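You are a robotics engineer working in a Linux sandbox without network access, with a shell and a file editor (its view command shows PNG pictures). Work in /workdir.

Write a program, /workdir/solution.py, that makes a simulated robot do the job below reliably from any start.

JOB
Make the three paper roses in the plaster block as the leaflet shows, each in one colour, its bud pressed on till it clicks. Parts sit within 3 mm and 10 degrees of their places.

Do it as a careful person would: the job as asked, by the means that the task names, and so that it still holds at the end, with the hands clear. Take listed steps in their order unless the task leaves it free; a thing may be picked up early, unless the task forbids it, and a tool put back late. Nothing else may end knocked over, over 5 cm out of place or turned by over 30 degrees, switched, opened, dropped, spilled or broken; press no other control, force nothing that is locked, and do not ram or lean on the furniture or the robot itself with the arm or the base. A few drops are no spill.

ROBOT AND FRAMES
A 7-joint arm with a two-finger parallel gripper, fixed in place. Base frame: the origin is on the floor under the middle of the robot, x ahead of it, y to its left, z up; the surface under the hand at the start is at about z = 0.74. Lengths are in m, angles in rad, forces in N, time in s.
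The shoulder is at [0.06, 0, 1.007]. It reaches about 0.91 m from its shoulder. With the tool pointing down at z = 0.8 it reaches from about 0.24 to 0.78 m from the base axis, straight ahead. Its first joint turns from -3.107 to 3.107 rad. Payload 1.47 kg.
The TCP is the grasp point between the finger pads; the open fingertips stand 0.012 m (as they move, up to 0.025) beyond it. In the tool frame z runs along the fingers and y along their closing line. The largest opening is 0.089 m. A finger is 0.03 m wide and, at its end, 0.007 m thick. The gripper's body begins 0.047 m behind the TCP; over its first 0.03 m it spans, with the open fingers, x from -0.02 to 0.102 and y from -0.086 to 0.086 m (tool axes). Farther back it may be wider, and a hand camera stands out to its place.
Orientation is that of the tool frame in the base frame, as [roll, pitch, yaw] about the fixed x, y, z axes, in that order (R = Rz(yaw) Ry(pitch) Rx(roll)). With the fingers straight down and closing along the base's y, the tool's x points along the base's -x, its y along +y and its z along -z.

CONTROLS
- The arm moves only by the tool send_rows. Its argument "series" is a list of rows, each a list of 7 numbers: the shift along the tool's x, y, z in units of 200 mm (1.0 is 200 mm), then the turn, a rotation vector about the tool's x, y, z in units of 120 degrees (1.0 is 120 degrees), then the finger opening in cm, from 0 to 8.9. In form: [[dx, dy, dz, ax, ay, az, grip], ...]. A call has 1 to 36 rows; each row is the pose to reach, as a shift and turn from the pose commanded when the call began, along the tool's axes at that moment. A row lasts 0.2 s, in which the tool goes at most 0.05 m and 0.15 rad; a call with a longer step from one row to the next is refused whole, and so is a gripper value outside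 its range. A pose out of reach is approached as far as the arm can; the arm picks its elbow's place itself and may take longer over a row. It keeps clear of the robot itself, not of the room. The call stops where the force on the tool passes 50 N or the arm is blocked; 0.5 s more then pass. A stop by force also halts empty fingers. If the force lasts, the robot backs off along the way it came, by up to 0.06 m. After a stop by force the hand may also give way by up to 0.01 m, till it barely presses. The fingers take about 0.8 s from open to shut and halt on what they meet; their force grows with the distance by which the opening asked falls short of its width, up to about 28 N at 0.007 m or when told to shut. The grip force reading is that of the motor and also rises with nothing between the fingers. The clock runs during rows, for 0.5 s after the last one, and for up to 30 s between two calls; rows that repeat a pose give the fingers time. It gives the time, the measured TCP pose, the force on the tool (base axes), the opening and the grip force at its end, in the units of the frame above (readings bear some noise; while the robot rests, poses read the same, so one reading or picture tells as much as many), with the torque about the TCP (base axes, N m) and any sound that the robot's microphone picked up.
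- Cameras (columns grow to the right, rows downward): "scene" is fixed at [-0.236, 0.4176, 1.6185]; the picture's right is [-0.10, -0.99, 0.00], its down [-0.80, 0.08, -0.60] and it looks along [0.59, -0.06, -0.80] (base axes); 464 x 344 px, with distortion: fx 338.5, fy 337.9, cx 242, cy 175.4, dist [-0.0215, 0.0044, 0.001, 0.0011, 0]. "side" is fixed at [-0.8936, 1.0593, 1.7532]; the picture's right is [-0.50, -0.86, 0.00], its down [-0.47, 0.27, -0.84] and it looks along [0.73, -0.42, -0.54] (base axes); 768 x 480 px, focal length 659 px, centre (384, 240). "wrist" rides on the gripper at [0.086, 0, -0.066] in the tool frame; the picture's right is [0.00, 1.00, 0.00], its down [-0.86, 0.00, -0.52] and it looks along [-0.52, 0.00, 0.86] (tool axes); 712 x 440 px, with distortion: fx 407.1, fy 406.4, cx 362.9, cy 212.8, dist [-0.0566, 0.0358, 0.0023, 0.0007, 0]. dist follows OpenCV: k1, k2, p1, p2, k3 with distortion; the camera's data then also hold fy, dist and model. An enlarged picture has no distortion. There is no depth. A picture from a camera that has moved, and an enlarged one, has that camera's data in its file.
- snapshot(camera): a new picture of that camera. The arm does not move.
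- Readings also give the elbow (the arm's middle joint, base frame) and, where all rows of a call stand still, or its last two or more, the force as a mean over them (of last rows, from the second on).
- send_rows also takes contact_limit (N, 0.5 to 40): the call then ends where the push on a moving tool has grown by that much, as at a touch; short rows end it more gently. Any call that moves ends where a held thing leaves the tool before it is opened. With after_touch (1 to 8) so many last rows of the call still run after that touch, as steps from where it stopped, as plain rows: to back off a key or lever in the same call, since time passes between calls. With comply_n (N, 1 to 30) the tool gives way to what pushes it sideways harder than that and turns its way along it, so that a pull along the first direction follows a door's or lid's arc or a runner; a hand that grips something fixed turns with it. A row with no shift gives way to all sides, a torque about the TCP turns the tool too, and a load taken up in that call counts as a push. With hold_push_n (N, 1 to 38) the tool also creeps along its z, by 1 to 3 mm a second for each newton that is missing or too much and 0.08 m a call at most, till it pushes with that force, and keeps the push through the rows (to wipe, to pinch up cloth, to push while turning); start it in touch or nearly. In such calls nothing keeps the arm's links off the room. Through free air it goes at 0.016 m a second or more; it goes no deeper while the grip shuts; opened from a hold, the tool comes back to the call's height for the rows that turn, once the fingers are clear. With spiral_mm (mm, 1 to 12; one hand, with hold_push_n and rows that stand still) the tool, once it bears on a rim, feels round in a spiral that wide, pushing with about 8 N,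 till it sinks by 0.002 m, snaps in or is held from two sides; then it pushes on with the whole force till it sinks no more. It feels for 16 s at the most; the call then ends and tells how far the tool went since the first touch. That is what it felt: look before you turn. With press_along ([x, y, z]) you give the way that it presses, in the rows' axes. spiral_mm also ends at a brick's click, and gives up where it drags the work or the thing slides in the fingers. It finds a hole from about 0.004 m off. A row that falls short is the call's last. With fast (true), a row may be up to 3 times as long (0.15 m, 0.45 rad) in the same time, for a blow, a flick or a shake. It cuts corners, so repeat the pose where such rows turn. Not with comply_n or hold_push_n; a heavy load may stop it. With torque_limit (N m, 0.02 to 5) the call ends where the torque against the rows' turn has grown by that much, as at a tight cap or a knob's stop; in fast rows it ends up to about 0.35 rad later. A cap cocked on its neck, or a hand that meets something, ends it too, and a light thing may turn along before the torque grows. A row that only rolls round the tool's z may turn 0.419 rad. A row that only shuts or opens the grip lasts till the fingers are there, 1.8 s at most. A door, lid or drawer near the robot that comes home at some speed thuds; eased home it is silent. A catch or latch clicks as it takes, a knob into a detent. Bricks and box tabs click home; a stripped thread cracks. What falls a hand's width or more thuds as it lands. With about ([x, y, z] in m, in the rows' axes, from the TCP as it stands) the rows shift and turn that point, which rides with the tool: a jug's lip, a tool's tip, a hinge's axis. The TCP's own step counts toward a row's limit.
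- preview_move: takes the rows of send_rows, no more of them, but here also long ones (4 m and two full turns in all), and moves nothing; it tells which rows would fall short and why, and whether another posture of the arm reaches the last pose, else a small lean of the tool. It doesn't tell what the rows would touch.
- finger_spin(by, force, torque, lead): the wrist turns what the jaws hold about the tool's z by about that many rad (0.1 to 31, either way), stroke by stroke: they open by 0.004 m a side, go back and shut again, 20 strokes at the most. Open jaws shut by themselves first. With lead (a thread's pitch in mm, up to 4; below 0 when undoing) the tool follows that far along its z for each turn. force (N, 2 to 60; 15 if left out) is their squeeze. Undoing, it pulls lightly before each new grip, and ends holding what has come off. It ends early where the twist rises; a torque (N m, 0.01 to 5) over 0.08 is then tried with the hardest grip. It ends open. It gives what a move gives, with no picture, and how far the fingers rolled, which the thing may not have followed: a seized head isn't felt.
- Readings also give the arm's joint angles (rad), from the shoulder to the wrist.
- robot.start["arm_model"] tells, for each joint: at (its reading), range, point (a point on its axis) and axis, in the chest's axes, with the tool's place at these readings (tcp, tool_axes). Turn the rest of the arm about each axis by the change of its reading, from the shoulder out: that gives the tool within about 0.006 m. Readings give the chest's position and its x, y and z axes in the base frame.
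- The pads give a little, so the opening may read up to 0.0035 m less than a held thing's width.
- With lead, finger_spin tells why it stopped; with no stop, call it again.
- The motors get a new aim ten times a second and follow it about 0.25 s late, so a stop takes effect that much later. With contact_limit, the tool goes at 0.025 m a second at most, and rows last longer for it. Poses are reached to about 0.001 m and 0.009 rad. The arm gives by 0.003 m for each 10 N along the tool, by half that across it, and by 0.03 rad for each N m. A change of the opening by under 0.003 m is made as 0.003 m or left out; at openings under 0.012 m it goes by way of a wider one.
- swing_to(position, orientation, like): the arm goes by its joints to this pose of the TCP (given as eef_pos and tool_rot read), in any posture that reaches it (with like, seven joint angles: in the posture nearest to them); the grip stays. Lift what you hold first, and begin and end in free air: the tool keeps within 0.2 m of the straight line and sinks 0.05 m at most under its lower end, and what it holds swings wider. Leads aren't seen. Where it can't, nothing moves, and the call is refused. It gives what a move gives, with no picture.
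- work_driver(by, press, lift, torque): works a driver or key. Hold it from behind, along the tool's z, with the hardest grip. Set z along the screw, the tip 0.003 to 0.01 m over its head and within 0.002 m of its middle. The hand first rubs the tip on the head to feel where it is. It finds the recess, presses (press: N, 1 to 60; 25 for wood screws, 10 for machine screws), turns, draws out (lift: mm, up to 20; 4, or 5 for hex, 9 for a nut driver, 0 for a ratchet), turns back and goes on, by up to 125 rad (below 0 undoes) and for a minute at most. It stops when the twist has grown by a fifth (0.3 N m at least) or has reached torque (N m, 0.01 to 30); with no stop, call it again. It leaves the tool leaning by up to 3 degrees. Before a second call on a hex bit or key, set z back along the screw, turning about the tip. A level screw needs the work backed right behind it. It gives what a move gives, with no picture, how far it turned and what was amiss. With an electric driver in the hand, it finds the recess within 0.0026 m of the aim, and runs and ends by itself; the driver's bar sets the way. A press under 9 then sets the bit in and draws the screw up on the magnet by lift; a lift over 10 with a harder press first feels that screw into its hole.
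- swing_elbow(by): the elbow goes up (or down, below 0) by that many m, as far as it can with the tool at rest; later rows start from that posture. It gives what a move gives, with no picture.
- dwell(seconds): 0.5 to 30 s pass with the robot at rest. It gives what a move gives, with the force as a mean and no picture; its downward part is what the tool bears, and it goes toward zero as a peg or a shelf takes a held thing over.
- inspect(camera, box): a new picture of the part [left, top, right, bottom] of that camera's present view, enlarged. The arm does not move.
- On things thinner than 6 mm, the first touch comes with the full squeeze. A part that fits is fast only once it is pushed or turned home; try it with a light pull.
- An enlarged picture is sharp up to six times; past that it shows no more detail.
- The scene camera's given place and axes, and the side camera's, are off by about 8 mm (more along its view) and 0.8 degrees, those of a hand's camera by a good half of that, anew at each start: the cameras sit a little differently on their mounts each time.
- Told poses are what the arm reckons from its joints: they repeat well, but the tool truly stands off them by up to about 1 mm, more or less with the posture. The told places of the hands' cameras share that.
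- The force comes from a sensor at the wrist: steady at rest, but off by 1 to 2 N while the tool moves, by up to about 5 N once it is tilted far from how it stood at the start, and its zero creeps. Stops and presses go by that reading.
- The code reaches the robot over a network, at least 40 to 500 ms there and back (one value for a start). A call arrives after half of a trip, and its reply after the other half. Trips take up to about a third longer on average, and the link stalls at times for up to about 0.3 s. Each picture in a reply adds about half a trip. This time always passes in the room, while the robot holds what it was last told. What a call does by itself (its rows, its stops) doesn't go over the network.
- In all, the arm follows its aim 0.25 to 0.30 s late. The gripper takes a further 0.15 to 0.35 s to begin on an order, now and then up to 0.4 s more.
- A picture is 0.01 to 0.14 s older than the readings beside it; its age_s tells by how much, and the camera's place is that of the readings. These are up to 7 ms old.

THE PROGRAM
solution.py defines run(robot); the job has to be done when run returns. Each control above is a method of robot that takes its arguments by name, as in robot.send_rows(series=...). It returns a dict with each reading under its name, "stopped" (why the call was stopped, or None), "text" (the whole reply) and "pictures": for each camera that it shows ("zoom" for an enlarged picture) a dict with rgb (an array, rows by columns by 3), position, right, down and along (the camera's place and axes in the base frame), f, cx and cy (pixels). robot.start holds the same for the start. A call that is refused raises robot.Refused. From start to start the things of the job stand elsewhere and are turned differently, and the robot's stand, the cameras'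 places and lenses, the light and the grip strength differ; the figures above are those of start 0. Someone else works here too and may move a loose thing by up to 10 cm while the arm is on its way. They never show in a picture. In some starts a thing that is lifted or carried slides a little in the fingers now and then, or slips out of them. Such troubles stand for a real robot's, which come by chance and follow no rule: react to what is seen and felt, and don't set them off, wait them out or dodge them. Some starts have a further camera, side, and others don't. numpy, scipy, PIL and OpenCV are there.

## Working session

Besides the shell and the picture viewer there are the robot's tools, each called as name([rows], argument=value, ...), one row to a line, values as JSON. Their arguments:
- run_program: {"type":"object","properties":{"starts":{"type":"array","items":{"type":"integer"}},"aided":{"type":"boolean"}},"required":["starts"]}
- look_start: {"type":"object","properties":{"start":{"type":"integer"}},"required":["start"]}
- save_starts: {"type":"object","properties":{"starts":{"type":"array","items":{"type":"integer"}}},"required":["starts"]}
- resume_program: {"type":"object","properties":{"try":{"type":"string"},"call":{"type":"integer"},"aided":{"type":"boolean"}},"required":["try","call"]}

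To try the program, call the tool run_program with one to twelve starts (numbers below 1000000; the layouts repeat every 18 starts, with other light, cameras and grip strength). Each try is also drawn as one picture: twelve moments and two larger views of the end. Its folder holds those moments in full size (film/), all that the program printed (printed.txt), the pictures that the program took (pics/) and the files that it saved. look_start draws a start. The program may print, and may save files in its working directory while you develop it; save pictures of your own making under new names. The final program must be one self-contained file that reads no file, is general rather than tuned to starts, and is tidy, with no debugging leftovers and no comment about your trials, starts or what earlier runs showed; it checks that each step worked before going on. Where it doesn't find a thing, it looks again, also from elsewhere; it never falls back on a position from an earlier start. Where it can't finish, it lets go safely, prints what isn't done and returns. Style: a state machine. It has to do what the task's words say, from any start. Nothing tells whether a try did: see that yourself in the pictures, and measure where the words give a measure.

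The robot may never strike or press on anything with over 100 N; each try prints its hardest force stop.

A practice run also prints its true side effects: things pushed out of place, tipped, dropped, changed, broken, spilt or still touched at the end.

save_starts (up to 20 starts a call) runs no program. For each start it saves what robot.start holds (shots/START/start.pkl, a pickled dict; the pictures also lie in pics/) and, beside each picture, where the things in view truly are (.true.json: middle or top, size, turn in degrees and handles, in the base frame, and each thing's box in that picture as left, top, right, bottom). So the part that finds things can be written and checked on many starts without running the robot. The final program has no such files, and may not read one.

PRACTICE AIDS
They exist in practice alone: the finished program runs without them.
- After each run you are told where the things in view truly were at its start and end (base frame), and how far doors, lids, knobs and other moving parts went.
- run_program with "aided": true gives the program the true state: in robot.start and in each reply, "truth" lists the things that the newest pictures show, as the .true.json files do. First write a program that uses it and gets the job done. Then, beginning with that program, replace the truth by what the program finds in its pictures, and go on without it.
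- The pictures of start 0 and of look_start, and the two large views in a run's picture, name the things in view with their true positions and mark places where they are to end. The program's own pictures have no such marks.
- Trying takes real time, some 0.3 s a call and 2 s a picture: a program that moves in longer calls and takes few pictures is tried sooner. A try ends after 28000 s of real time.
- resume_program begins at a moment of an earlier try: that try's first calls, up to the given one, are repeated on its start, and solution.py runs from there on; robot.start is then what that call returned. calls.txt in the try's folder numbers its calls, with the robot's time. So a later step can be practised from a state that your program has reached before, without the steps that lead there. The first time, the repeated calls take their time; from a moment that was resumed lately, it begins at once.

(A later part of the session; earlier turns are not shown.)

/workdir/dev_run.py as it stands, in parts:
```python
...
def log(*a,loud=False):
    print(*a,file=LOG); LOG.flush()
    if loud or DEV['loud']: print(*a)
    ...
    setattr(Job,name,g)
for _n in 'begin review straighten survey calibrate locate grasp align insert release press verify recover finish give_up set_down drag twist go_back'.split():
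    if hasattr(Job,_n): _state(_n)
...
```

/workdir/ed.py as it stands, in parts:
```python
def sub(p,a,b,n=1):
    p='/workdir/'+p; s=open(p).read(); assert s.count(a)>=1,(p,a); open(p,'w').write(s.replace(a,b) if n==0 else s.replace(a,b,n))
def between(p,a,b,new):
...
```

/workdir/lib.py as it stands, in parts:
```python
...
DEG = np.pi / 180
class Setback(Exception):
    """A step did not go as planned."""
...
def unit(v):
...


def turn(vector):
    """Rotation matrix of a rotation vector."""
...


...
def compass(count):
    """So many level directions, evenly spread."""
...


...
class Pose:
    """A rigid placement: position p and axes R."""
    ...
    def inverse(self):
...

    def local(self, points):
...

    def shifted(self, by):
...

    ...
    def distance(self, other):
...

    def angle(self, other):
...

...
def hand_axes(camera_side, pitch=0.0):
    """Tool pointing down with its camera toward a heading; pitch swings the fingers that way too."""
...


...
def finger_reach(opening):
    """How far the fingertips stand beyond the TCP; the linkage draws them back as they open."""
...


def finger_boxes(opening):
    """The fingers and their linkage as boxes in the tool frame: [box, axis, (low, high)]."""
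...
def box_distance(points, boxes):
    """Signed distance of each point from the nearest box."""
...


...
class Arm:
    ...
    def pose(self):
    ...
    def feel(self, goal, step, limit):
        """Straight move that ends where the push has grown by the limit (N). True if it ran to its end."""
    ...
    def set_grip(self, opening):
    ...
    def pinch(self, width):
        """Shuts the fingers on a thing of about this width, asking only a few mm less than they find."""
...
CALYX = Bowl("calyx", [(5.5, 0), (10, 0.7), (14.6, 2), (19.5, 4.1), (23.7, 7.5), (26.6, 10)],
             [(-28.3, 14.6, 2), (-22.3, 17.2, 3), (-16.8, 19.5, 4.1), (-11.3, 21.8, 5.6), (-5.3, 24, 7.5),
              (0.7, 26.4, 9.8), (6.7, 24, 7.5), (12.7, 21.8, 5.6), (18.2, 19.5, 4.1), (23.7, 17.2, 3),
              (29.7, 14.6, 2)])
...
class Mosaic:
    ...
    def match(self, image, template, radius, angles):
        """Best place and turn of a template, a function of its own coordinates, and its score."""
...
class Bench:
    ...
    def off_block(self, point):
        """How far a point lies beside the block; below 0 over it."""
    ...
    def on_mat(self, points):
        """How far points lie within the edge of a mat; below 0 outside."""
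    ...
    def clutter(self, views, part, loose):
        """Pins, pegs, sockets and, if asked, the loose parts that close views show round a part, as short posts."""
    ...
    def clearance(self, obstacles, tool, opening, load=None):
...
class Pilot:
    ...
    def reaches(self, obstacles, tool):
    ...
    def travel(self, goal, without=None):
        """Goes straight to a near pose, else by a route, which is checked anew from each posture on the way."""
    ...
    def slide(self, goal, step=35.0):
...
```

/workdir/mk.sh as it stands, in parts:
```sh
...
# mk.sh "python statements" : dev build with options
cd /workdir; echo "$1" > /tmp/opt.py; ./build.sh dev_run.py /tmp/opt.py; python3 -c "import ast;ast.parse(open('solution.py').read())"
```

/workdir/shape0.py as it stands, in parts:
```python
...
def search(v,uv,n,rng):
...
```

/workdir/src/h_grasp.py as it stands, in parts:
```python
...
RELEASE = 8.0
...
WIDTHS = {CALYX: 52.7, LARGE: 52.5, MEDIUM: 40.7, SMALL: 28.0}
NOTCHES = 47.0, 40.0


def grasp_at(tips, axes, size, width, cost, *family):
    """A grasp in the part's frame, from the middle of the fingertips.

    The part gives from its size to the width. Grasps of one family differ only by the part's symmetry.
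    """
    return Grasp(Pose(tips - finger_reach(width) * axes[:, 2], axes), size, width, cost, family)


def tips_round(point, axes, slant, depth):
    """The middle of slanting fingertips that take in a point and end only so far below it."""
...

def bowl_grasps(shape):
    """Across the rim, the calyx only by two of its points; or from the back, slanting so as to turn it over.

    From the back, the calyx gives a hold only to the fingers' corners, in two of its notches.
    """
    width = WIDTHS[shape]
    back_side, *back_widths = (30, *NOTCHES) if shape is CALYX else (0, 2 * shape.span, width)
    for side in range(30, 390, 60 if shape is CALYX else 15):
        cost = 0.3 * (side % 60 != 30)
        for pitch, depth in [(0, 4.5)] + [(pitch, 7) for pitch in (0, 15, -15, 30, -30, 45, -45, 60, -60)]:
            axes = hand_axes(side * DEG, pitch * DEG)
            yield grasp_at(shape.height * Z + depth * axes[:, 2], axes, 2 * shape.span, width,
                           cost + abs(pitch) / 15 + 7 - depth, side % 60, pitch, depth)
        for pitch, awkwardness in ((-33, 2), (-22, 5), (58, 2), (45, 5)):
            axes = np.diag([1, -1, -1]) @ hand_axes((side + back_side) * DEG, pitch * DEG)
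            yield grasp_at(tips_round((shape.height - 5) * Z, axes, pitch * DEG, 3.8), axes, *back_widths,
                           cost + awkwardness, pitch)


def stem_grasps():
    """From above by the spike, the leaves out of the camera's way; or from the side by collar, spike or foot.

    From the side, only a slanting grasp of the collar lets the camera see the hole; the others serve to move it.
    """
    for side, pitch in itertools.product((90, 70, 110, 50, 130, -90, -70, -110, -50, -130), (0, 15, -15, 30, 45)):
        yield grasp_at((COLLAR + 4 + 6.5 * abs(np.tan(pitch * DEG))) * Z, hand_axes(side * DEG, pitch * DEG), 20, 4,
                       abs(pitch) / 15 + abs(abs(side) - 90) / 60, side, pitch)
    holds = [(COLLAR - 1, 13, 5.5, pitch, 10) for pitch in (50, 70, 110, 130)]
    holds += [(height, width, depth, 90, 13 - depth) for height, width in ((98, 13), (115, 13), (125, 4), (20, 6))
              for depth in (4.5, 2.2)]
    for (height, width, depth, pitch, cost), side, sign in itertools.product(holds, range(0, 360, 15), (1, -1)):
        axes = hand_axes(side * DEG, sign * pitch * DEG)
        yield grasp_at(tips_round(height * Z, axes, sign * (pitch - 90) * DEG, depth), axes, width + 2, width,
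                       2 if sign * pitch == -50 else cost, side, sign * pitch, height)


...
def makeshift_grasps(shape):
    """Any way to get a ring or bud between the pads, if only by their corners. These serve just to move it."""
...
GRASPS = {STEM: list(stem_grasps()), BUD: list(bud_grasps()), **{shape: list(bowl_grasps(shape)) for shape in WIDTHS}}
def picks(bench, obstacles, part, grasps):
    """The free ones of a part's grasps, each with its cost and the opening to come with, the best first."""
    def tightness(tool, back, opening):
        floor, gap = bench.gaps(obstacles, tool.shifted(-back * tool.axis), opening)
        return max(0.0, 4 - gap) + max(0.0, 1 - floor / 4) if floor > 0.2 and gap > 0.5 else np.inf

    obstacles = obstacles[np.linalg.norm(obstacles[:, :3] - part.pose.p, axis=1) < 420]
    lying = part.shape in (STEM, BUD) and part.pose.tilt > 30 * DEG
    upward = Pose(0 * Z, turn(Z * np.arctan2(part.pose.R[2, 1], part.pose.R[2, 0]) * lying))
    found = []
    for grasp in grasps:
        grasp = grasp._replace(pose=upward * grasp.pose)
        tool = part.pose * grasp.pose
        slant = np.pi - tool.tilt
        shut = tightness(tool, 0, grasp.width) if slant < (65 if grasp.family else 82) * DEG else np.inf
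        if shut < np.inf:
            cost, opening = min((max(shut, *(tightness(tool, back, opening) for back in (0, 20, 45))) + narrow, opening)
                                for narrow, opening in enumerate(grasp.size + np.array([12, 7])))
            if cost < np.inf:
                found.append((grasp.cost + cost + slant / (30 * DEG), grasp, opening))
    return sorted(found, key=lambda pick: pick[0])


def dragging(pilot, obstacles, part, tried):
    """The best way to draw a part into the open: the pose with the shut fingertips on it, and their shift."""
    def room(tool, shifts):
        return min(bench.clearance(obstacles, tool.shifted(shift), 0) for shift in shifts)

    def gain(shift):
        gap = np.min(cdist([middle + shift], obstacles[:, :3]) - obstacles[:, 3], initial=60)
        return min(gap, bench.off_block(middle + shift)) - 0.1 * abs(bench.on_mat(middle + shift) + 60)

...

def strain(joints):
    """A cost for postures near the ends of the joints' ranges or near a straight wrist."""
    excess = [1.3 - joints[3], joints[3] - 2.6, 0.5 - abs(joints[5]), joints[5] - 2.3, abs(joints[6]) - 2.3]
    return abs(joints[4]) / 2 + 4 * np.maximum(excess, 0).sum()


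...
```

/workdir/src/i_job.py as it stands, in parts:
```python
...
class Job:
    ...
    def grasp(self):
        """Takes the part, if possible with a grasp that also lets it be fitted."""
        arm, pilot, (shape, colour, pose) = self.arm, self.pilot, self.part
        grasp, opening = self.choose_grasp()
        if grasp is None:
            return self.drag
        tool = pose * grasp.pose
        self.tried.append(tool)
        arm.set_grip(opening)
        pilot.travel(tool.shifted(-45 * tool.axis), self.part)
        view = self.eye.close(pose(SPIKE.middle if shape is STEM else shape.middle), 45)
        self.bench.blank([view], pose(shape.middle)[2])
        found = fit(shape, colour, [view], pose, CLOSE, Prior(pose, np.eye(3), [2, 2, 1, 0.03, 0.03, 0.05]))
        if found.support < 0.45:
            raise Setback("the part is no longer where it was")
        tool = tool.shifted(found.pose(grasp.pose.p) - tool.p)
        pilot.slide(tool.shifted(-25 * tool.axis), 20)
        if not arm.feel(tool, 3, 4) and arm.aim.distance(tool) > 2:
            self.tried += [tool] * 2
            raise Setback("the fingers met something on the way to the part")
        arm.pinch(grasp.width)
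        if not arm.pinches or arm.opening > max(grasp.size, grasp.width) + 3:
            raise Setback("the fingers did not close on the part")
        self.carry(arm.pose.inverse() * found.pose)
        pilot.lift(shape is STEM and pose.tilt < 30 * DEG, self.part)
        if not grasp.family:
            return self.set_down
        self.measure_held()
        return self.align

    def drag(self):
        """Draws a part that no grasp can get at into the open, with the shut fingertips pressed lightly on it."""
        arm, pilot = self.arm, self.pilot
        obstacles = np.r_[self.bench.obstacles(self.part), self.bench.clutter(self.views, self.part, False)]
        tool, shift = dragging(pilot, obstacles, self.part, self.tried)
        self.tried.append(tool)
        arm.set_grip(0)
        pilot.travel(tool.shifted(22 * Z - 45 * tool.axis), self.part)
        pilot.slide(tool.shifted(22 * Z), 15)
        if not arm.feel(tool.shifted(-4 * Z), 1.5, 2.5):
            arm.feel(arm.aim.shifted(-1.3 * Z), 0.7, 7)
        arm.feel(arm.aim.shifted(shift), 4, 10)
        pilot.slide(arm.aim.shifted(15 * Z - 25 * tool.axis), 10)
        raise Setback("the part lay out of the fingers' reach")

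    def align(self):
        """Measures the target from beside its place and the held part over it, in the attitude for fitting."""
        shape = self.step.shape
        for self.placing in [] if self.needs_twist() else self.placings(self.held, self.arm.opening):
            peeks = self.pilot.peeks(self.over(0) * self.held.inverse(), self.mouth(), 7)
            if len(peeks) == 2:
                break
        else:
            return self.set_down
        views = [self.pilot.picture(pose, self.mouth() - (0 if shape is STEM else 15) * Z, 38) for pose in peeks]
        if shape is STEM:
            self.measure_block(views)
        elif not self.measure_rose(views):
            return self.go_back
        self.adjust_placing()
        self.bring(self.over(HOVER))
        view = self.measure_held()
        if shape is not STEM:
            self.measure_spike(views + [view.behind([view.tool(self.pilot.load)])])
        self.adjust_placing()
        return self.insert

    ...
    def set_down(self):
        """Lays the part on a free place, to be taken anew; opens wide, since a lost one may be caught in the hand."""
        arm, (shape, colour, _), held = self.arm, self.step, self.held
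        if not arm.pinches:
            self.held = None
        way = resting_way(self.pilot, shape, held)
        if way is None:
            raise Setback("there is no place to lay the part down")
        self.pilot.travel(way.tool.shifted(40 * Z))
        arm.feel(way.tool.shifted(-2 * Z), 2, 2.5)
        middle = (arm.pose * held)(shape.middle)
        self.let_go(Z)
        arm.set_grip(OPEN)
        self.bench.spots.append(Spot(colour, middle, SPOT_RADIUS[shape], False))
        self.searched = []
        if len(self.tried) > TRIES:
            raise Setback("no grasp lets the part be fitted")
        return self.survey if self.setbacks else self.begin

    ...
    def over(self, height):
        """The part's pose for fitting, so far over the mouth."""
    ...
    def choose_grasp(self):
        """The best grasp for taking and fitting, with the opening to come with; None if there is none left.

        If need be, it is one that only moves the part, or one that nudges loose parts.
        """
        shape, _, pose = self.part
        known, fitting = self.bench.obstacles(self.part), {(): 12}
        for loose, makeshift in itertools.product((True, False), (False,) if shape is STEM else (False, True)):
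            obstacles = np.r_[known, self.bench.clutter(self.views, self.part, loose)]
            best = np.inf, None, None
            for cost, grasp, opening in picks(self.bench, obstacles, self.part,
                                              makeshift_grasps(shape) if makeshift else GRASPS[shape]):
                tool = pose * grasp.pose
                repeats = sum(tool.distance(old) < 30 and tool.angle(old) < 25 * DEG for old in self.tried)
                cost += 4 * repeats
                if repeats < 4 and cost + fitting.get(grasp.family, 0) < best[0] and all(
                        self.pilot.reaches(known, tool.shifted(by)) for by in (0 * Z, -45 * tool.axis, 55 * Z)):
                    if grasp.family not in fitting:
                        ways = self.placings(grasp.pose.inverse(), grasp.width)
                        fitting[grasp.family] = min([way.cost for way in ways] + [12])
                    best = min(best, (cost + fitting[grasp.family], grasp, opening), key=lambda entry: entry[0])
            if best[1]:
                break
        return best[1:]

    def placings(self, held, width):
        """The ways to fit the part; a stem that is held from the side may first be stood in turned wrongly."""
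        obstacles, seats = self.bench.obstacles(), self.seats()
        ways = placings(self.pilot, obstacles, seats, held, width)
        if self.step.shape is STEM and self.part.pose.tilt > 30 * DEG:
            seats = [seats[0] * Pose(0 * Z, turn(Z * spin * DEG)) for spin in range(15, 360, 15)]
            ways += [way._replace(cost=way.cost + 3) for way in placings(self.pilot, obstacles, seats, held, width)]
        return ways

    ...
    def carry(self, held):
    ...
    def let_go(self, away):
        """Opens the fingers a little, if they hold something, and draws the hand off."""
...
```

View /workdir/v/a.png

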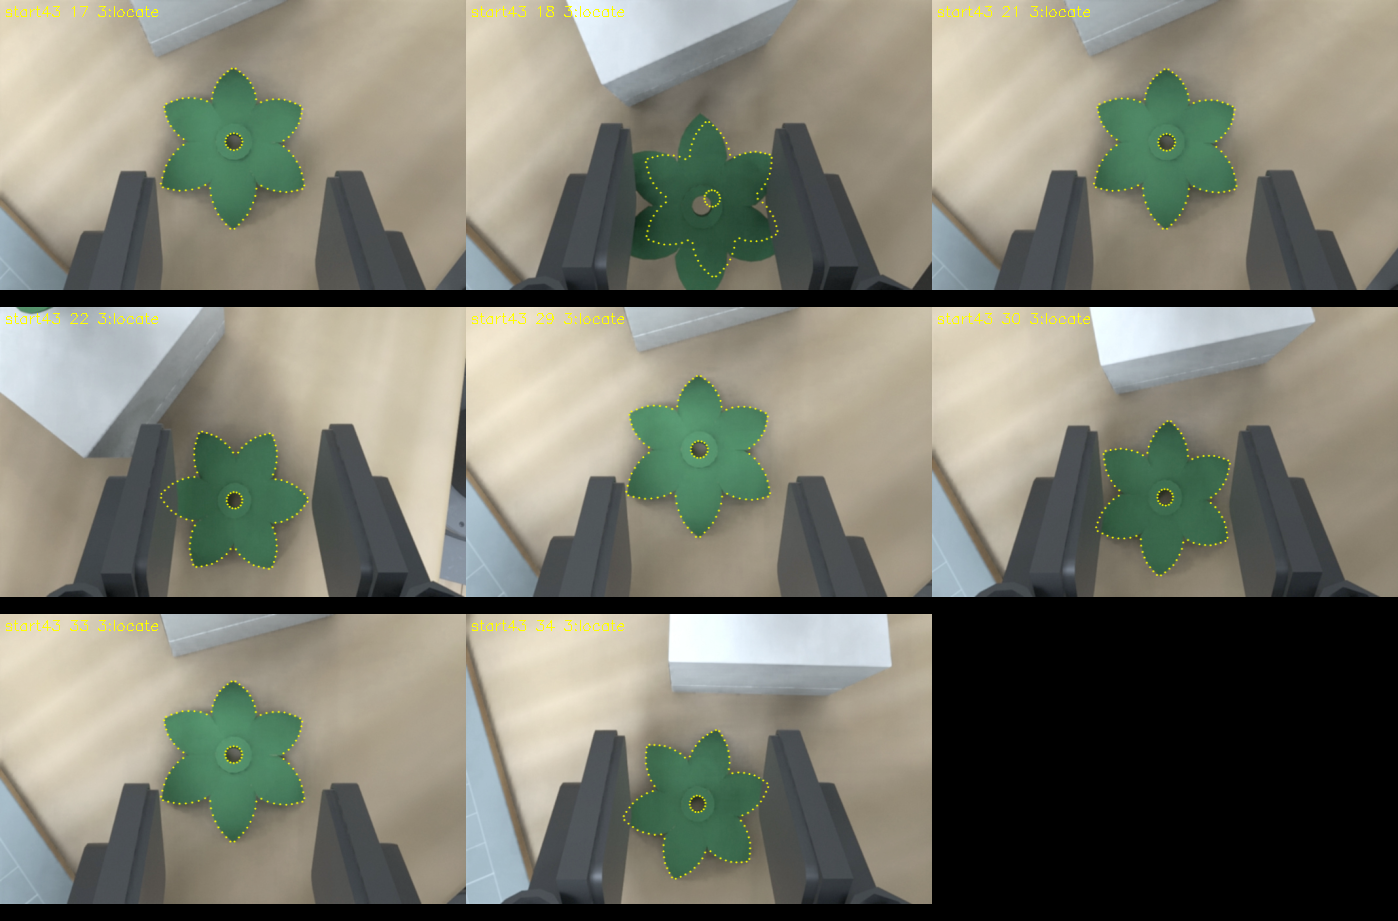

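```bash
cd /workdir && cat > t_drag.py <<'E'
import re,glob,sys
for f in sorted(glob.glob('runs/0[234]*/log.txt')):
    L=[l for l in open(f) if 'picture #' not in l and ' swing ' not in l]
    for i,l in enumerate(L):
        if re.match(r'\d+:drag',l):
            P=r'(recognise|lying|standing|seek) (\S+).*sup ([\d.]+).*n \d+ \[([^\]]*)\] tilt ([\d.]+)'
            a=[m for m in (re.search(P,x) for x in L[max(0,i-6):i]) if m]
            b=[m for m in (re.search(P,x) for x in L[i:i+40]) if m and float(m[3])>.55]
            s=[re.search(r'p \[([^\]]*)\]',x)[1] for x in L[i+1:i+12] if 'contact_limit' in x]
            F=lambda t:[round(float(v)) for v in t.split()]
            print(f[5:16],a[-1][2] if a else '',a and F(a[-1][4]),a and a[-1][5],'->',b and F(b[0][4]),b and b[0][5],'tool',[F(x) for x in s[:1]+s[-1:]])
E
python3 t_drag.py
```

```text
032_start30 calyx [463, 428, 789] 0.1 -> [463, 427, 789] 0.2 tool [[471, 420, 821], [524, 390, 822]]
032_start30 calyx [463, 427, 789] 0.2 -> [441, 365, 812] 143.4 tool [[471, 419, 821], [523, 389, 821]]
032_start30 calyx [441, 365, 812] 143.4 -> [464, 427, 789] 0.2 tool [[445, 352, 837], [505, 352, 837]]
032_start30 calyx [464, 427, 789] 0.2 -> [464, 427, 789] 0.3 tool [[471, 416, 828], [522, 385, 827]]
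032_start30 calyx [464, 427, 789] 0.3 -> [464, 427, 789] 0.2 tool [[472, 428, 820], [524, 398, 820]]
032_start30 calyx [464, 427, 789] 0.2 -> [464, 427, 789] 0.3 tool [[471, 416, 828], [523, 385, 827]]
032_start30 calyx [464, 427, 789] 0.3 -> [491, 425, 740] 9.3 tool [[470, 416, 821], [523, 387, 821]]
032_start30 calyx [491, 425, 740] 9.3 -> [493, 423, 739] 0.9 tool [[493, 414, 772], [544, 383, 772]]
032_start30 calyx [493, 423, 739] 0.9 -> [498, 420, 739] 0.1 tool [[503, 410, 771], [555, 379, 771]]
032_start30 calyx [498, 420, 739] 0.1 -> [499, 419, 739] 0.1 tool [[512, 421, 770], [564, 390, 769]]
032_start30 calyx [499, 419, 739] 0.1 -> [79, 583, 746] 0.1 tool [[512, 419, 769], [564, 389, 767]]
032_start30 bud [413, 559, 749] 89.0 -> [415, 560, 748] 88.9 tool [[418, 547, 780], [365, 577, 780]]
032_start30 bud [415, 560, 748] 88.9 -> [411, 558, 748] 89.3 tool [[422, 542, 784], [370, 572, 783]]
032_start30 bud [411, 558, 748] 89.3 -> [410, 558, 748] 89.4 tool [[415, 546, 780], [362, 576, 780]]
032_start30 bud [410, 558, 748] 89.4 -> [408, 556, 748] 89.5 tool [[411, 552, 778], [359, 581, 777]]
032_start30 bud [408, 556, 748] 89.5 -> [] [] tool [[408, 549, 780], [377, 601, 780]]
032_start32 bud [511, -55, 906] 153.3 -> [569, -122, 746] 90.0 tool [[513, -49, 920], [513, 12, 920]]
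032_start32 bud [569, -122, 746] 90.0 -> [571, -121, 747] 89.2 tool [[564, -105, 783], [512, -135, 783]]
032_start32 bud [571, -121, 747] 89.2 -> [571, -121, 746] 89.2 tool [[562, -113, 783], [510, -143, 783]]
032_start32 bud [571, -121, 746] 89.2 -> [570, -121, 746] 89.2 tool [[566, -104, 783], [513, -134, 783]]
032_start32 bud [570, -121, 746] 89.2 -> [571, -121, 746] 89.4 tool [[562, -114, 783], [510, -144, 783]]
032_start32 bud [571, -121, 746] 89.4 -> [] [] tool [[554, -115, 781], [502, -146, 782]]
032_start33 calyx [442, 377, 798] 36.8 -> [440, 375, 796] 31.1 tool [[434, 364, 827], [433, 304, 826]]
032_start33 calyx [440, 375, 796] 31.1 -> [438, 371, 791] 17.3 tool [[432, 362, 823], [432, 301, 822]]
032_start33 calyx [438, 371, 791] 17.3 -> [439, 370, 791] 12.4 tool [[435, 366, 824], [435, 306, 823]]
032_start33 calyx [439, 370, 791] 12.4 -> [440, 370, 791] 9.5 tool [[436, 365, 824], [436, 306, 825]]
032_start33 calyx [440, 370, 791] 9.5 -> [27, 534, 748] 15.7 tool [[443, 359, 822], [442, 298, 822]]
032_start36 large [594, 471, 742] 7.0 -> [594, 465, 741] 0.2 tool [[593, 466, 776], [593, 406, 777]]
032_start36 large [594, 465, 741] 0.2 -> [596, 463, 741] 0.2 tool [[587, 452, 774], [617, 400, 772]]
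032_start36 large [596, 463, 741] 0.2 -> [594, 459, 741] 0.1 tool [[596, 459, 776], [596, 399, 776]]
032_start36 large [594, 459, 741] 0.1 -> [593, 455, 741] 0.2 tool [[587, 446, 774], [617, 394, 774]]
032_start36 large [593, 455, 741] 0.2 -> [595, 452, 741] 0.2 tool [[593, 455, 772], [623, 403, 772]]
032_start36 large [595, 452, 741] 0.2 -> [487, 148, 746] 0.1 tool [[594, 451, 772], [625, 399, 772]]
032_start36 bud [367, 468, 768] 152.7 -> [] [] tool [[377, 461, 782], [324, 491, 781]]
032_start36 bud [432, 405, 908] 175.2 -> [331, 495, 748] 89.2 tool [[429, 411, 921], [459, 358, 921]]
032_start37 calyx [356, 472, 739] 0.3 -> [355, 476, 739] 0.4 tool [[356, 472, 770], [326, 524, 770]]
032_start37 calyx [355, 476, 739] 0.4 -> [353, 482, 739] 0.3 tool [[356, 476, 769], [325, 528, 770]]
032_start37 calyx [353, 482, 739] 0.3 -> [352, 485, 738] 0.1 tool [[353, 482, 769], [323, 534, 770]]
032_start37 calyx [352, 485, 738] 0.1 -> [350, 488, 739] 0.2 tool [[352, 485, 769], [322, 537, 770]]
032_start37 calyx [350, 488, 739] 0.2 -> [350, 490, 739] 0.2 tool [[355, 491, 773], [324, 543, 773]]
032_start37 calyx [350, 490, 739] 0.2 -> [349, 491, 739] 0.1 tool [[352, 486, 773], [322, 538, 773]]
032_start37 calyx [349, 491, 739] 0.1 -> [224, 536, 747] 6.5 tool [[352, 486, 773], [322, 538, 773]]
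032_start38 calyx [380, -5, 738] 0.3 -> [380, -1, 738] 0.3 tool [[380, -5, 770], [380, 55, 770]]
032_start38 calyx [380, -1, 738] 0.3 -> [378, 2, 738] 0.1 tool [[380, -1, 770], [380, 59, 770]]
032_start38 calyx [378, 2, 738] 0.1 -> [379, 6, 737] 0.1 tool [[378, 2, 770], [378, 63, 769]]
032_start38 calyx [379, 6, 737] 0.1 -> [385, 17, 738] 0.3 tool [[379, 6, 770], [409, 58, 770]]
032_start38 bud [498, -99, 747] 89.6 -> [498, -101, 747] 89.2 tool [[508, -107, 782], [478, -158, 782]]
032_start38 bud [498, -101, 747] 89.2 -> [498, -101, 746] 89.4 tool [[521, -114, 777], [490, -166, 777]]
032_start38 bud [498, -101, 746] 89.4 -> [498, -101, 746] 89.4 tool [[506, -112, 780], [477, -163, 781]]
032_start38 bud [498, -101, 746] 89.4 -> [498, -101, 747] 89.6 tool [[508, -108, 781], [478, -160, 781]]
032_start38 bud [498, -101, 747] 89.6 -> [498, -101, 746] 89.5 tool [[515, -99, 783], [515, -159, 784]]
032_start38 bud [498, -101, 746] 89.5 -> [] [] tool [[507, -112, 781], [477, -164, 780]]
032_start38 bud [478, -42, 908] 173.2 -> [] [] tool [[486, -44, 920], [516, -95, 920]]
032_start38 bud [490, -36, 910] 158.2 -> [] [] tool [[496, -37, 920], [466, 16, 920]]
032_start38 bud [476, -41, 918] 174.8 -> [560, -177, 752] 88.2 tool [[477, -40, 927], [446, 12, 927]]
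032_start39 large [494, 340, 810] 67.9 -> [494, 340, 810] 67.4 tool [[491, 308, 838], [521, 256, 838]]
032_start39 large [494, 340, 810] 67.4 -> [] [] tool [[490, 309, 838], [520, 257, 838]]
032_start39 large [494, 340, 809] 65.6 -> [492, 337, 801] 45.3 tool [[499, 308, 837], [529, 256, 838]]
032_start39 large [492, 337, 801] 45.3 -> [492, 337, 801] 45.3 tool [[485, 307, 832], [515, 255, 831]]
032_start39 large [492, 337, 801] 45.3 -> [424, 86, 744] 29.6 tool [[502, 309, 832], [532, 256, 831]]
032_start39 bud [389, 354, 746] 87.7 -> [] [] tool [[388, 378, 782], [358, 431, 781]]
032_start39 bud [390, 354, 748] 87.8 -> [390, 354, 747] 87.4 tool [[384, 375, 782], [353, 428, 782]]
032_start39 bud [390, 354, 747] 87.4 -> [] [] tool [[390, 378, 782], [359, 430, 782]]
032_start39 bud [390, 355, 747] 86.9 -> [360, 302, 869] 1.5 tool [[383, 376, 782], [354, 428, 782]]
033_start42 calyx [454, -18, 799] 179.7 -> [453, -20, 799] 179.8 tool [[448, -42, 820], [421, -107, 818]]
033_start42 calyx [453, -20, 799] 179.8 -> [453, -21, 799] 179.5 tool [[442, -43, 820], [416, -108, 818]]
033_start42 calyx [453, -21, 799] 179.5 -> [451, -25, 800] 179.6 tool [[451, -41, 821], [424, -106, 820]]
033_start42 calyx [451, -25, 800] 179.6 -> [451, -27, 800] 179.6 tool [[435, -46, 820], [409, -110, 818]]
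033_start42 calyx [451, -27, 800] 179.6 -> [446, -34, 799] 165.8 tool [[444, -39, 825], [417, -104, 824]]
033_start42 calyx [446, -34, 799] 165.8 -> [443, -41, 795] 160.5 tool [[440, -44, 826], [390, -94, 825]]
033_start42 calyx [443, -41, 795] 160.5 -> [601, 152, 744] 22.0 tool [[444, -53, 822], [394, -103, 821]]
033_start46 calyx [614, 199, 739] 4.1 -> [618, 209, 739] 0.7 tool [[614, 206, 768], [615, 275, 767]]
033_start46 calyx [618, 209, 739] 0.7 -> [618, 210, 739] 0.6 tool [[630, 208, 771], [630, 279, 770]]
033_start46 calyx [618, 210, 739] 0.6 -> [616, 221, 738] 0.4 tool [[624, 221, 770], [598, 286, 769]]
033_start47 calyx [448, 361, 810] 144.2 -> [] [] tool [[426, 342, 834], [361, 369, 833]]
033_start47 calyx [448, 361, 811] 144.4 -> [] [] tool [[426, 342, 834], [361, 370, 833]]
033_start47 calyx [449, 362, 812] 144.2 -> [302, 511, 747] 13.1 tool [[423, 356, 835], [358, 382, 834]]
```

```bash
cd /workdir && cat src/f_bench.py
```

```text
# ---------------------------------------------------------------- what is known of the bench

Part = namedtuple("Part", "shape colour pose")


def balls(points, radius):
    points = np.reshape(points, (-1, 3))
    return np.column_stack([points, np.broadcast_to(radius, len(points))])


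ROBOT_BODY = np.r_[balls(lattice(35, (-125, -125), (180, 180), (740, 1500)), 35),
                   balls(lattice(35, (60, 60), (0, 0), (740, 1010)), 70)]
BLOCK_BOX = np.array([((-119, 119), (-30, 30), (-50, 0))], float)
BLOCK_EDGES = np.concatenate([BLOCK.points] + [lattice(5, (x, x), (y, y), (-50, 0))
                                               for x in (-118, 118) for y in (-29, 29)])


class Bench:
    """The places of the things, and the room that they leave for the hand. Obstacles are balls."""

    def __init__(self, block):
        self.block = block
        self.table = block.p[2] - BLOCK_SIZE[2]
        self.leaflet = None
        self.spots = []
        self.roses = [[], [], []]
        self.mosaic, self.mats, self.free = None, None, None

    def update(self, views):
        """Maps the mats and the loose parts anew."""
        self.leaflet = find_leaflet(views, self.block, self.table) or self.leaflet
        self.blank(views, self.table)
        self.mosaic = bench_mosaic(views, 2.0)
        mat = np.uint8(self.mosaic.shares(self.table + MAT_THICKNESS)[MAT] > 0.7)
        self.free = cv2.morphologyEx(mat, cv2.MORPH_OPEN, disc(3))
        count, labels, stats, _ = cv2.connectedComponentsWithStats(self.free)
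        self.mats = np.zeros_like(mat)
        for k in range(1, count):
            frame = cv2.minAreaRect(cv2.findNonZero(np.uint8(labels == k)))
            if stats[k, cv2.CC_STAT_AREA] > max(0.6 * np.prod(frame[1]), 8000):
                cv2.fillConvexPoly(self.mats, np.int32(np.rint(cv2.boxPoints(frame))), 1)
        self.mats = 2 * (cv2.distanceTransform(self.mats, cv2.DIST_L2, 5)
                         - cv2.distanceTransform(1 - self.mats, cv2.DIST_L2, 5))
        stems = [found.pose for found in find_standing_stems(self.mosaic, self.table)]
        for view in views:
            leaves = view.outline_mask(stem.p + lattice(70, (-25, 25), (-25, 25), (45, 75)) for stem in stems)
            view.classes[leaves & (view.classes == GREEN)] = HIDDEN
        self.spots = [Spot(GREEN, stem(STEM.middle), 30.0, True) for stem in stems]
        self.spots += self.loose_spots(self.mosaic)
        score, middle, _ = find_green_line(self.mosaic, self.table)
        if score > 0.5:
            self.spots.append(Spot(GREEN, middle, 6.0, False))

    def forget(self, spot, points):
        """Drops a spot, and those of its colour that lie on a part given by its points."""
        self.spots = [other for other in self.spots if other is not spot and not (
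            other.colour == spot.colour and cdist([other.middle[:2]], points[:, :2]).min() < 6)]

    def blank(self, views, height):
        """Takes the block and the leaflet out of the views' classes, and covers the roses as seen over a height."""
        bodies = [part.pose(body) for rose in self.roses for part in rose for body in part.shape.bodies]
        bodies = [np.concatenate(body + lattice(5, *[(-2.5, 2.5)] * 3)[:, None])
                  for body in bodies if body[:, 2].max() > height + 12]
        known = [self.block(lattice(300, (-121, 121), (-32, 32), (-50, 2)))]
        if self.leaflet:
            known.append(self.leaflet(lattice(500, (-214, 214), (-4, 345), (0, 0))))
            known.append(self.leaflet.p + lattice(500, (-214, 214), (0, 190), (0, 0))
                         @ (self.leaflet.R @ turn(-X * LEAFLET_SLOPE)).T)
        for view in views:
            classes, top = view.behind(bodies).classes, view.outline_mask([self.block(BLOCK.points)])
            classes[view.outline_mask(known) & ~top] = HIDDEN
            classes[top & (classes != HIDDEN) & view.eye.palette.is_white(view.rgb)] = PLASTER

    def loose_spots(self, mosaic):
        """The patches of the parts' colours on the table and on the block."""
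        return ([spot for spot in find_spots(mosaic, self.table + 18, (HIDDEN, PLASTER))
                 if self.off_block(spot.middle) > 3]
                + [spot for spot in find_spots(mosaic, self.block.p[2] + 12, (HIDDEN,))
                   if self.off_block(spot.middle) < 10])

    def off_block(self, point):
        """How far a point lies beside the block; below 0 over it."""
        return np.max(abs(self.block.local(point)[:2]) - BLOCK_SIZE[:2] / 2)

    def shade(self, eye, point):
        """How deeply the roses' heads cut into the sight of a part that lies lower."""
        heads = [rose[0].pose((COLLAR + 15) * Z) - point for rose in self.roses if len(rose) > 1]
        return sum(max(0.0, 55 - np.linalg.norm(np.cross(head, unit(eye - point)))) for head in heads if head[2] > 50)

    def on_mat(self, points):
        """How far points lie within the edge of a mat; below 0 outside."""
        index = np.rint((np.asarray(points)[..., :2] - self.mosaic.low) / self.mosaic.cell)
        index = np.clip(index, 0, np.array(self.mosaic.shape) - 1).astype(int)
        return self.mats[index[..., 0], index[..., 1]]

    def floor(self, points):
        return self.table + MAT_THICKNESS * (self.on_mat(points) > -2)

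    def free_places(self, shoulder, radius):
        """A few places on the mats with room for a part, within easy reach."""
        cells = self.mosaic.places()
        room = cv2.distanceTransform(self.free, cv2.DIST_L2, 5) * self.mosaic.cell
        for spot in self.spots:
            room = np.minimum(room, np.linalg.norm(cells - spot.middle[:2], axis=2) - spot.radius)
        reach = np.linalg.norm(cells - shoulder[:2], axis=2)
        score = np.where(room > radius + 8, np.minimum(room, radius + 35) - 0.15 * abs(reach - 520), -np.inf)
        places = []
        while len(places) < 5 and score.max() > -np.inf:
            place = cells[np.unravel_index(score.argmax(), score.shape)]
            places.append(np.r_[place, self.table + MAT_THICKNESS])
            score[np.linalg.norm(cells - place, axis=2) < 60] = -np.inf
        return places

    def follow_block(self, views):
        """Takes the block, with its roses, to another place if the views show it better there."""
        def refine(pose):
            prior = Prior(pose, np.eye(3), [8, 8, 0.1, 1e-4, 1e-4, 0.1])
            return fit(BLOCK, None, facing_views(views, pose.p, 4), pose, (*COARSE, 1.5), prior)

        rough = find_block(views, self.block.p[2])
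        if rough:
            change = wrap(rough.spin - self.block.spin, np.pi)
            here, there = refine(self.block), refine(Pose(rough.p, turn(Z * change) @ self.block.R))
            best = max(here, there, key=merit).pose
            if best.distance(self.block) + 80 * best.angle(self.block) > 2.5:
                self.move_block(best)

    def follow_stems(self, views):
        """Turns the fitted stems in the map as far as their leaves show them to be turned."""
        heads = [part.pose(part.shape.skin) for rose in self.roses for part in rose[1:]]
        for rose in filter(None, self.roses):
            pose = rose[0].pose
            found = recognise_stem([view.behind(heads) for view in facing_views(views, pose(STEM.middle), 3)],
                                   [pose.R @ turn(Z * spin * DEG) for spin in range(-90, 91, 10)],
                                   pose([COLLAR / 2 * Z]), [1, 1, 1, 0.02, 0.02, 0.5])
            if found.detail > 0.55:
                rose[0] = rose[0]._replace(pose=Pose(pose.p, turn(Z * found.pose.spin)))

    def move_block(self, block):
        change = block * self.block.inverse()
        self.roses = [[part._replace(pose=change * part.pose) for part in rose] for rose in self.roses]
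        self.block = block

    def obstacles(self, without=None):
        """All that is known to stand on the table, but for one part and the low things round it."""
        found = [ROBOT_BODY, balls(self.block(BLOCK_EDGES), 1)]
        if self.leaflet:
            found.append(balls(self.leaflet(lattice(14, (-210, 210), (0, 335), (0, 0))), 9))
        found += [balls(part.pose(part.shape.skin), 0.3) for rose in self.roses for part in rose]
        for spot in self.spots:
            gap = np.inf if without is None else np.linalg.norm((spot.middle - without.pose(without.shape.middle))[:2])
            if spot.standing and gap > 15:
                found.append(balls(spot.middle + np.outer([-55, -10, 25, 45, 63], Z), [16, 36, 12, 12, 12]))
            elif not spot.standing and gap > (without.shape.field if without else 0) and self.on_mat(spot.middle) > -200:
                found.append(balls(spot.middle - 4 * Z, max(spot.radius, 11) + 6))
        return np.concatenate(found)

    def clutter(self, views, part, loose):
        """Pins, pegs, sockets and, if asked, the loose parts that close views show round a part, as short posts."""
        middle, found = part.pose(part.shape.middle), []
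        places = local_mosaic(views, middle, part.shape.field + 4, 1.0).places()
        for height, rises in ((11, (-1, 3)), (18, (0, 7))):
            cells = np.insert(places, 2, self.table + height, axis=2)
            foreign, bare = np.zeros((2, *cells.shape[:2]), bool)
            for view in views:
                pixels = view.project(cells)
                own = np.uint8(view.outline_mask(part.pose(body) for body in part.shape.bodies))
                own = cv2.dilate(own, disc(1.7 * view.scale(middle)))
                classes = np.where(view.sample(own, pixels), HIDDEN, view.sample(view.classes, pixels))
                wood = self.on_mat(view.on_plane(pixels, self.table + MAT_THICKNESS)) > 7
                thing = np.isin(classes, COLOURS) & loose | (classes == WOOD) & wood
                foreign |= thing
                bare |= ~thing & ~np.isin(classes, (HIDDEN, PLASTER))
            posts = cv2.morphologyEx(np.uint8(foreign & ~bare), cv2.MORPH_OPEN, np.ones((3, 3))) > 0
            found += [cells[::3, ::3][posts[::3, ::3]] + rise * Z for rise in rises]
        return balls(np.concatenate(found), 3)

    def gaps(self, obstacles, tool, opening, load=None):
        """The gaps from the hand, with its load (points in the tool frame), to the floor and to the things."""
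        boxes = np.r_[finger_boxes(opening), BODY_BOXES]
        ends = tool(corners(boxes).reshape(-1, 3))
        if load is not None:
            boxes = np.r_[boxes, [np.column_stack([load.min(axis=0), load.max(axis=0)])]]
            ends = np.r_[ends, tool(load)]
        points = tool.local(obstacles[:, :3])
        near = cv2.inRange(points[:, None], boxes[..., 0].min(axis=0) - 60, boxes[..., 1].max(axis=0) + 60)[:, 0] > 0
        gaps = box_distance(points[near], boxes) - obstacles[near, 3]
        floor = min(np.min(ends[:, 2] - self.floor(ends)), box_distance(self.block.local(ends), BLOCK_BOX).min())
        return floor, np.min(gaps, initial=45.0)

    def clearance(self, obstacles, tool, opening, load=None):
        return min(self.gaps(obstacles, tool, opening, load))

    def settled(self, shape, pose):
        """A pose lifted as far as it would sink into the floor."""
        skin = pose(shape.skin)
        floor = self.table + MAT_THICKNESS * (self.on_mat(skin) > 4)
        return pose.shifted(max(0.0, np.max(floor - skin[:, 2])) * Z)
```

```bash
cd /workdir && python3 - <<'E'
from ed import *
p='src/h_grasp.py'
between(p,'def bowl_grasps(shape):','def stem_grasps():','''def bowl_grasps(shape):
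    """Across the rim, the calyx only by two of its points; a ring also from the back, slanting so as to turn it over."""
    width = WIDTHS[shape]
    for side in range(30, 390, 60 if shape is CALYX else 15):
        cost = 0.3 * (side % 60 != 30)
        for pitch, depth in [(0, 4.5)] + [(pitch, 7) for pitch in (0, 15, -15, 30, -30, 45, -45, 60, -60)]:
            axes = hand_axes(side * DEG, pitch * DEG)
            yield grasp_at(shape.height * Z + depth * axes[:, 2], axes, 2 * shape.span, width,
                           cost + abs(pitch) / 15 + 7 - depth, side % 60, pitch, depth)
        for pitch, awkwardness in () if shape is CALYX else ((-33, 2), (-22, 5), (58, 2), (45, 5)):
            axes = UPTURNED @ hand_axes(side * DEG, pitch * DEG)
            yield grasp_at(tips_round((shape.height - 5) * Z, axes, pitch * DEG, 3.8), axes, 2 * shape.span, width,
                           cost + awkwardness, pitch)


def wedge_grasps():
    """An upturned calyx slides out of any pinch, but sticks between fingers whose corners are pushed into its notches."""
    for side, (pitch, cost) in itertools.product(range(0, 360, 60), ((45, 0), (55, 1), (-35, 3), (64, 3))):
        axes = UPTURNED @ hand_axes(side * DEG, pitch * DEG)
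        yield grasp_at(tips_round(5.5 * Z, axes, pitch * DEG, 2.5), axes, None, 35.7, cost)


''')
sub(p,'NOTCHES = 47.0, 40.0\n','UPTURNED = np.diag([1, -1, -1])\n')
sub(p,'''    The part gives from its size to the width. Grasps of one family differ only by the part's symmetry.
''','''    The part gives from its size to the width; without a size, the fingers come at that width and are not shut.
    Grasps of one family differ only by the part's symmetry; one without a family serves only to move the part.
''')
sub(p,'''grasp.size + np.array([12, 7])))''','''grasp.size + np.array([12, 7]) if grasp.size else [grasp.width]))''')
between(p,'def dragging(','def strain(','''def shoving(pilot, obstacles, part, tried):
    """The best way to push a part into the open: the pose with the shut fingertips behind it, and their shift."""
    def gain(shift):
        gap = np.min(cdist([middle + shift], obstacles[:, :3]) - obstacles[:, 3], initial=60)
        return min(gap, bench.off_block(middle + shift)) - 0.1 * abs(bench.on_mat(middle + shift) + 60)

    def behind(axes, way):
        lowest = axes @ [*-np.sign(np.round(axes[2, :2], 3)) * (15, 7), finger_reach(0)]
        tools = (Pose([*middle[:2], skin[:, 2].min() + 3] - back * way - lowest, axes) for back in range(12, 60, 4))
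        return next((tool for tool in tools if box_distance(tool.local(skin), finger_boxes(0)).min() > 1.5), None)

    bench, skin, middle, ways = pilot.bench, part.pose(part.shape.skin), part.pose(part.shape.middle), []
    slants = [0 * Z] + [angle * DEG * axis for angle in (15, 30, 45, 60) for axis in (X, -X, Y, -Y)]
    attitudes = [hand_axes(side * DEG) @ turn(slant) for side, slant in itertools.product(range(0, 360, 30), slants)]
    for way in compass(16):
        for shift, axes in itertools.product((70 * way, 35 * way), attitudes):
            repeats = sum(old.angle(Pose(0 * Z, axes)) < 30 * DEG and old.distance(part.pose) < 70 for old in tried)
            ways.append((np.arccos(-axes[2, 2]) / DEG + 10 * abs(way @ axes[:, 0]) + 30 * repeats, axes, shift))
    gains = {tuple(shift): gain(shift) for _, axes, shift in ways if axes is attitudes[0]}
    for _, axes, shift in sorted(ways, key=lambda way: way[0] - 2 * gains[tuple(way[2])]):
        tool = behind(axes, unit(shift))
        path = [*np.outer((0, 0.2, 0.5, 1), shift), shift + 40 * Z, -20 * axes[:, 2], -45 * axes[:, 2]]
        if tool and all(bench.clearance(obstacles, tool.shifted(by), 0) > 1 for by in path) and all(
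                pilot.reaches(obstacles, tool.shifted(by)) for by in (0 * Z, shift, path[-1])):
            return tool, shift
    raise Setback("the fingers can't get at the part")


''')
p='src/i_job.py'
between(p,'''        pilot.slide(tool.shifted(-25 * tool.axis), 20)
        if not arm.feel''','''        self.carry(arm.pose.inverse() * found.pose)''','''        if grasp.size:
            self.close_on(tool, grasp)
        else:
            pilot.slide(tool.shifted(14 * Z), 20)
            arm.feel(tool.shifted(-3 * Z), 0.7, 5)
''')
between(p,'    def drag(self):','    def align(self):','''    def shove(self):
        """Pushes a part that no grasp can get at into the open, with the shut fingertips."""
        arm, pilot = self.arm, self.pilot
        obstacles = np.r_[self.bench.obstacles(self.part), self.bench.clutter(self.views, self.part, False)]
        tool, shift = shoving(pilot, obstacles, self.part, self.tried)
        self.tried.append(tool)
        arm.set_grip(0)
        pilot.travel(tool.shifted(-45 * tool.axis), self.part)
        arm.feel(tool, 3, 4)
        arm.feel(arm.aim.shifted(shift), 4, 6)
        raise Setback("the part lay out of the fingers' reach")

''')
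sub(p,'return self.drag','return self.shove')
sub(p,'''    def placings(self, held, width):''','''    def close_on(self, tool, grasp):
        """Takes the open fingers round the part and shuts them."""
        arm = self.arm
        self.pilot.slide(tool.shifted(-25 * tool.axis), 20)
        if not arm.feel(tool, 3, 4) and arm.aim.distance(tool) > 2:
            self.tried += [tool] * 2
            raise Setback("the fingers met something on the way to the part")
        arm.pinch(grasp.width)
        if not arm.pinches or arm.opening > max(grasp.size, grasp.width) + 3:
            raise Setback("the fingers did not close on the part")

    def placings(self, held, width):''')
sub(p,'''        known, fitting = self.bench.obstacles(self.part), {(): 12}
''','''        known, fitting = self.bench.obstacles(self.part), {(): 12}
        usual = list(wedge_grasps()) if shape is CALYX and pose.tilt > 160 * DEG else GRASPS[shape]
''')
sub(p,'''            for cost, grasp, opening in picks(self.bench, obstacles, self.part,
                                              makeshift_grasps(shape) if makeshift else GRASPS[shape]):''','''            grasps = makeshift_grasps(shape) if makeshift else usual
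            for cost, grasp, opening in picks(self.bench, obstacles, self.part, grasps):''')
sub(p,'''        middle = (arm.pose * held)(shape.middle)
        self.let_go(Z)''','''        middle = (arm.pose * held)(shape.middle)
        arm.set_grip(max(arm.opening, WIDTHS.get(shape, 0)) + RELEASE + 2)
        self.let_go(Z)''')
sub('dev_run.py','set_down drag twist','set_down shove twist')
E
sed -i 's/drag/shove/g' sm.py; grep -n -i "drag" *.py src/*.py | grep -v -E "^(lib|solution|t_drag|x_cal)" | head; cat t_why.py | head -40; ./mk.sh "DEV['resume']=('033_start43',3,219); DEV['stop']=6; TRIES=5"
```

```text
sm.py:3:short={'the part is not to be seen':'unseen','the part is not on its place':'notplace','the part has slipped out':'slip','the part is no longer where it was':'moved','the fingers met something on the way to the part':'met','the fingers did not close on the part':'noclose','there is no free way':'noway','the rose is not as it was left':'rose?','the part is not in the fingers as it should be':'held?',"the part lay out of the fingers' reach":'DRAG','the part has shifted in the fingers':'shift',"the fingers can't get at the part":'cantget','the part does not go into its place':'nogo','the part sticks on its way down':'sticks'}
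t_r.py:8:t=time.time(); tool,shift=dragging(j.pilot,j.bench.obstacles(j.part),j.part,[]); print(tool.p,tool.axis,shift,time.time()-t)
t_r.py:14:    try: tool,shift=dragging(j.pilot,j.bench.obstacles(j.part),j.part,[]); print('drag',tool.axis@j.bench.block.R,shift@j.bench.block.R)
import sys
from off import *
from collections import Counter
CASES=[('032_start30',4,141),('032_start30',5,260),('032_start30',15,401),('032_start32',15,464),('032_start33',5,143),('032_start36',8,153),('032_start37',5,105),('032_start38',15,394),('032_start39',8,195),('032_start39',16,364),('032_start34',11,331),('032_start31',5,222)]
def case(run,k,i):
    j=offline(run,k); V=stored(run,j,idx=(i,i+1)); st=j.step
    f=[x for x in V[0].d['fits'] if x[0]==st.shape.name][0]; pose=Pose(f[1],f[2])
    j.views=V; j.bench.blank(V,pose.p[2]+10); j.part=Part(st.shape,st.colour,j.bench.settled(st.shape,pose))
    j.bench.spots=[s for s in j.bench.spots if not (s.colour==st.colour and abs(np.log(s.radius/SPOT_RADIUS[st.shape]))<.2 and st.shape is not CALYX)]
    return j
if __name__=='__main__':
  for run,k,i in CASES:
    j=case(run,k,i); b=j.bench; part=j.part
    t=time.time(); g,o=j.choose_grasp(); tool=g and part.pose*g.pose
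    print(run,k,part.shape.name,'local',np.int32(b.block.local(part.pose.p)),'t %.1f'%(time.time()-t),g and f'cost {g.cost:.1f} fam {g.family} open {o:.0f} axis {tool.axis@b.block.R} x {tool.R[:,0]@b.block.R}')
```

resume_program(try="033_start43", call=219)

```text
start 43: the program ran to its end; ended at 655 s after 189 calls; force stops 0; side effects: none; picture: runs/041_start43/film.png
truly, at the start (base frame, m): plaster block middle [0.365, 0.428, 0.765], turned -157.0 degrees; rose stem middle [0.143, 0.729, 0.815], turned -44.0 degrees; green calyx middle [0.142, 0.598, 0.763], turned -44.0 degrees; red large petal ring middle [0.218, 0.516, 0.758], turned 133.0 degrees; red medium petal ring middle [0.579, 0.166, 0.757], turned -61.0 degrees; red small petal ring middle [0.13, 0.39, 0.752], turned -80.0 degrees; rose stem middle [0.273, 0.604, 0.815], turned -44.0 degrees; green calyx middle [0.141, 0.467, 0.763], turned -44.0 degrees; cream large petal ring middle [0.208, 0.666, 0.767], turned -44.0 degrees; cream medium petal ring middle [0.448, 0.127, 0.756], turned 171.0 degrees; cream small petal ring middle [0.587, 0.369, 0.756], turned 143.0 degrees; rose stem middle [0.595, 0.304, 0.815], turned -41.0 degrees; green calyx middle [0.731, 0.186, 0.763], turned -41.0 degrees; pink large petal ring middle [0.532, 0.232, 0.767], turned -41.0 degrees; pink medium petal ring middle [0.153, 0.807, 0.753], turned 141.0 degrees; pink small petal ring middle [0.646, 0.079, 0.756], turned -33.0 degrees
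truly, at the end (base frame, m): plaster block middle [0.365, 0.428, 0.765], turned -157.0 degrees; rose stem middle [0.365, 0.427, 0.824], turned 25.0 degrees; green calyx middle [0.438, 0.46, 0.868], turned -96.0 degrees; red large petal ring middle [0.218, 0.516, 0.758], turned 133.0 degrees; red medium petal ring middle [0.579, 0.166, 0.757], turned -61.0 degrees; red small petal ring middle [0.13, 0.39, 0.752], turned -80.0 degrees; rose stem middle [0.438, 0.459, 0.824], turned 23.0 degrees; green calyx middle [0.364, 0.428, 0.868], turned 83.0 degrees; cream large petal ring middle [0.208, 0.666, 0.767], turned -44.0 degrees; cream medium petal ring middle [0.448, 0.127, 0.756], turned 171.0 degrees; cream small petal ring middle [0.587, 0.369, 0.756], turned 143.0 degrees; rose stem middle [0.291, 0.397, 0.824], turned 23.0 degrees; green calyx middle [0.292, 0.397, 0.868], turned 24.0 degrees; pink large petal ring middle [0.532, 0.232, 0.767], turned -41.0 degrees; pink medium petal ring middle [0.153, 0.807, 0.753], turned 141.0 degrees; pink small petal ring middle [0.646, 0.079, 0.756], turned -33.0 degrees
END left 15 calls 408 pictures 60 t 654 real 513 cpu 33
```

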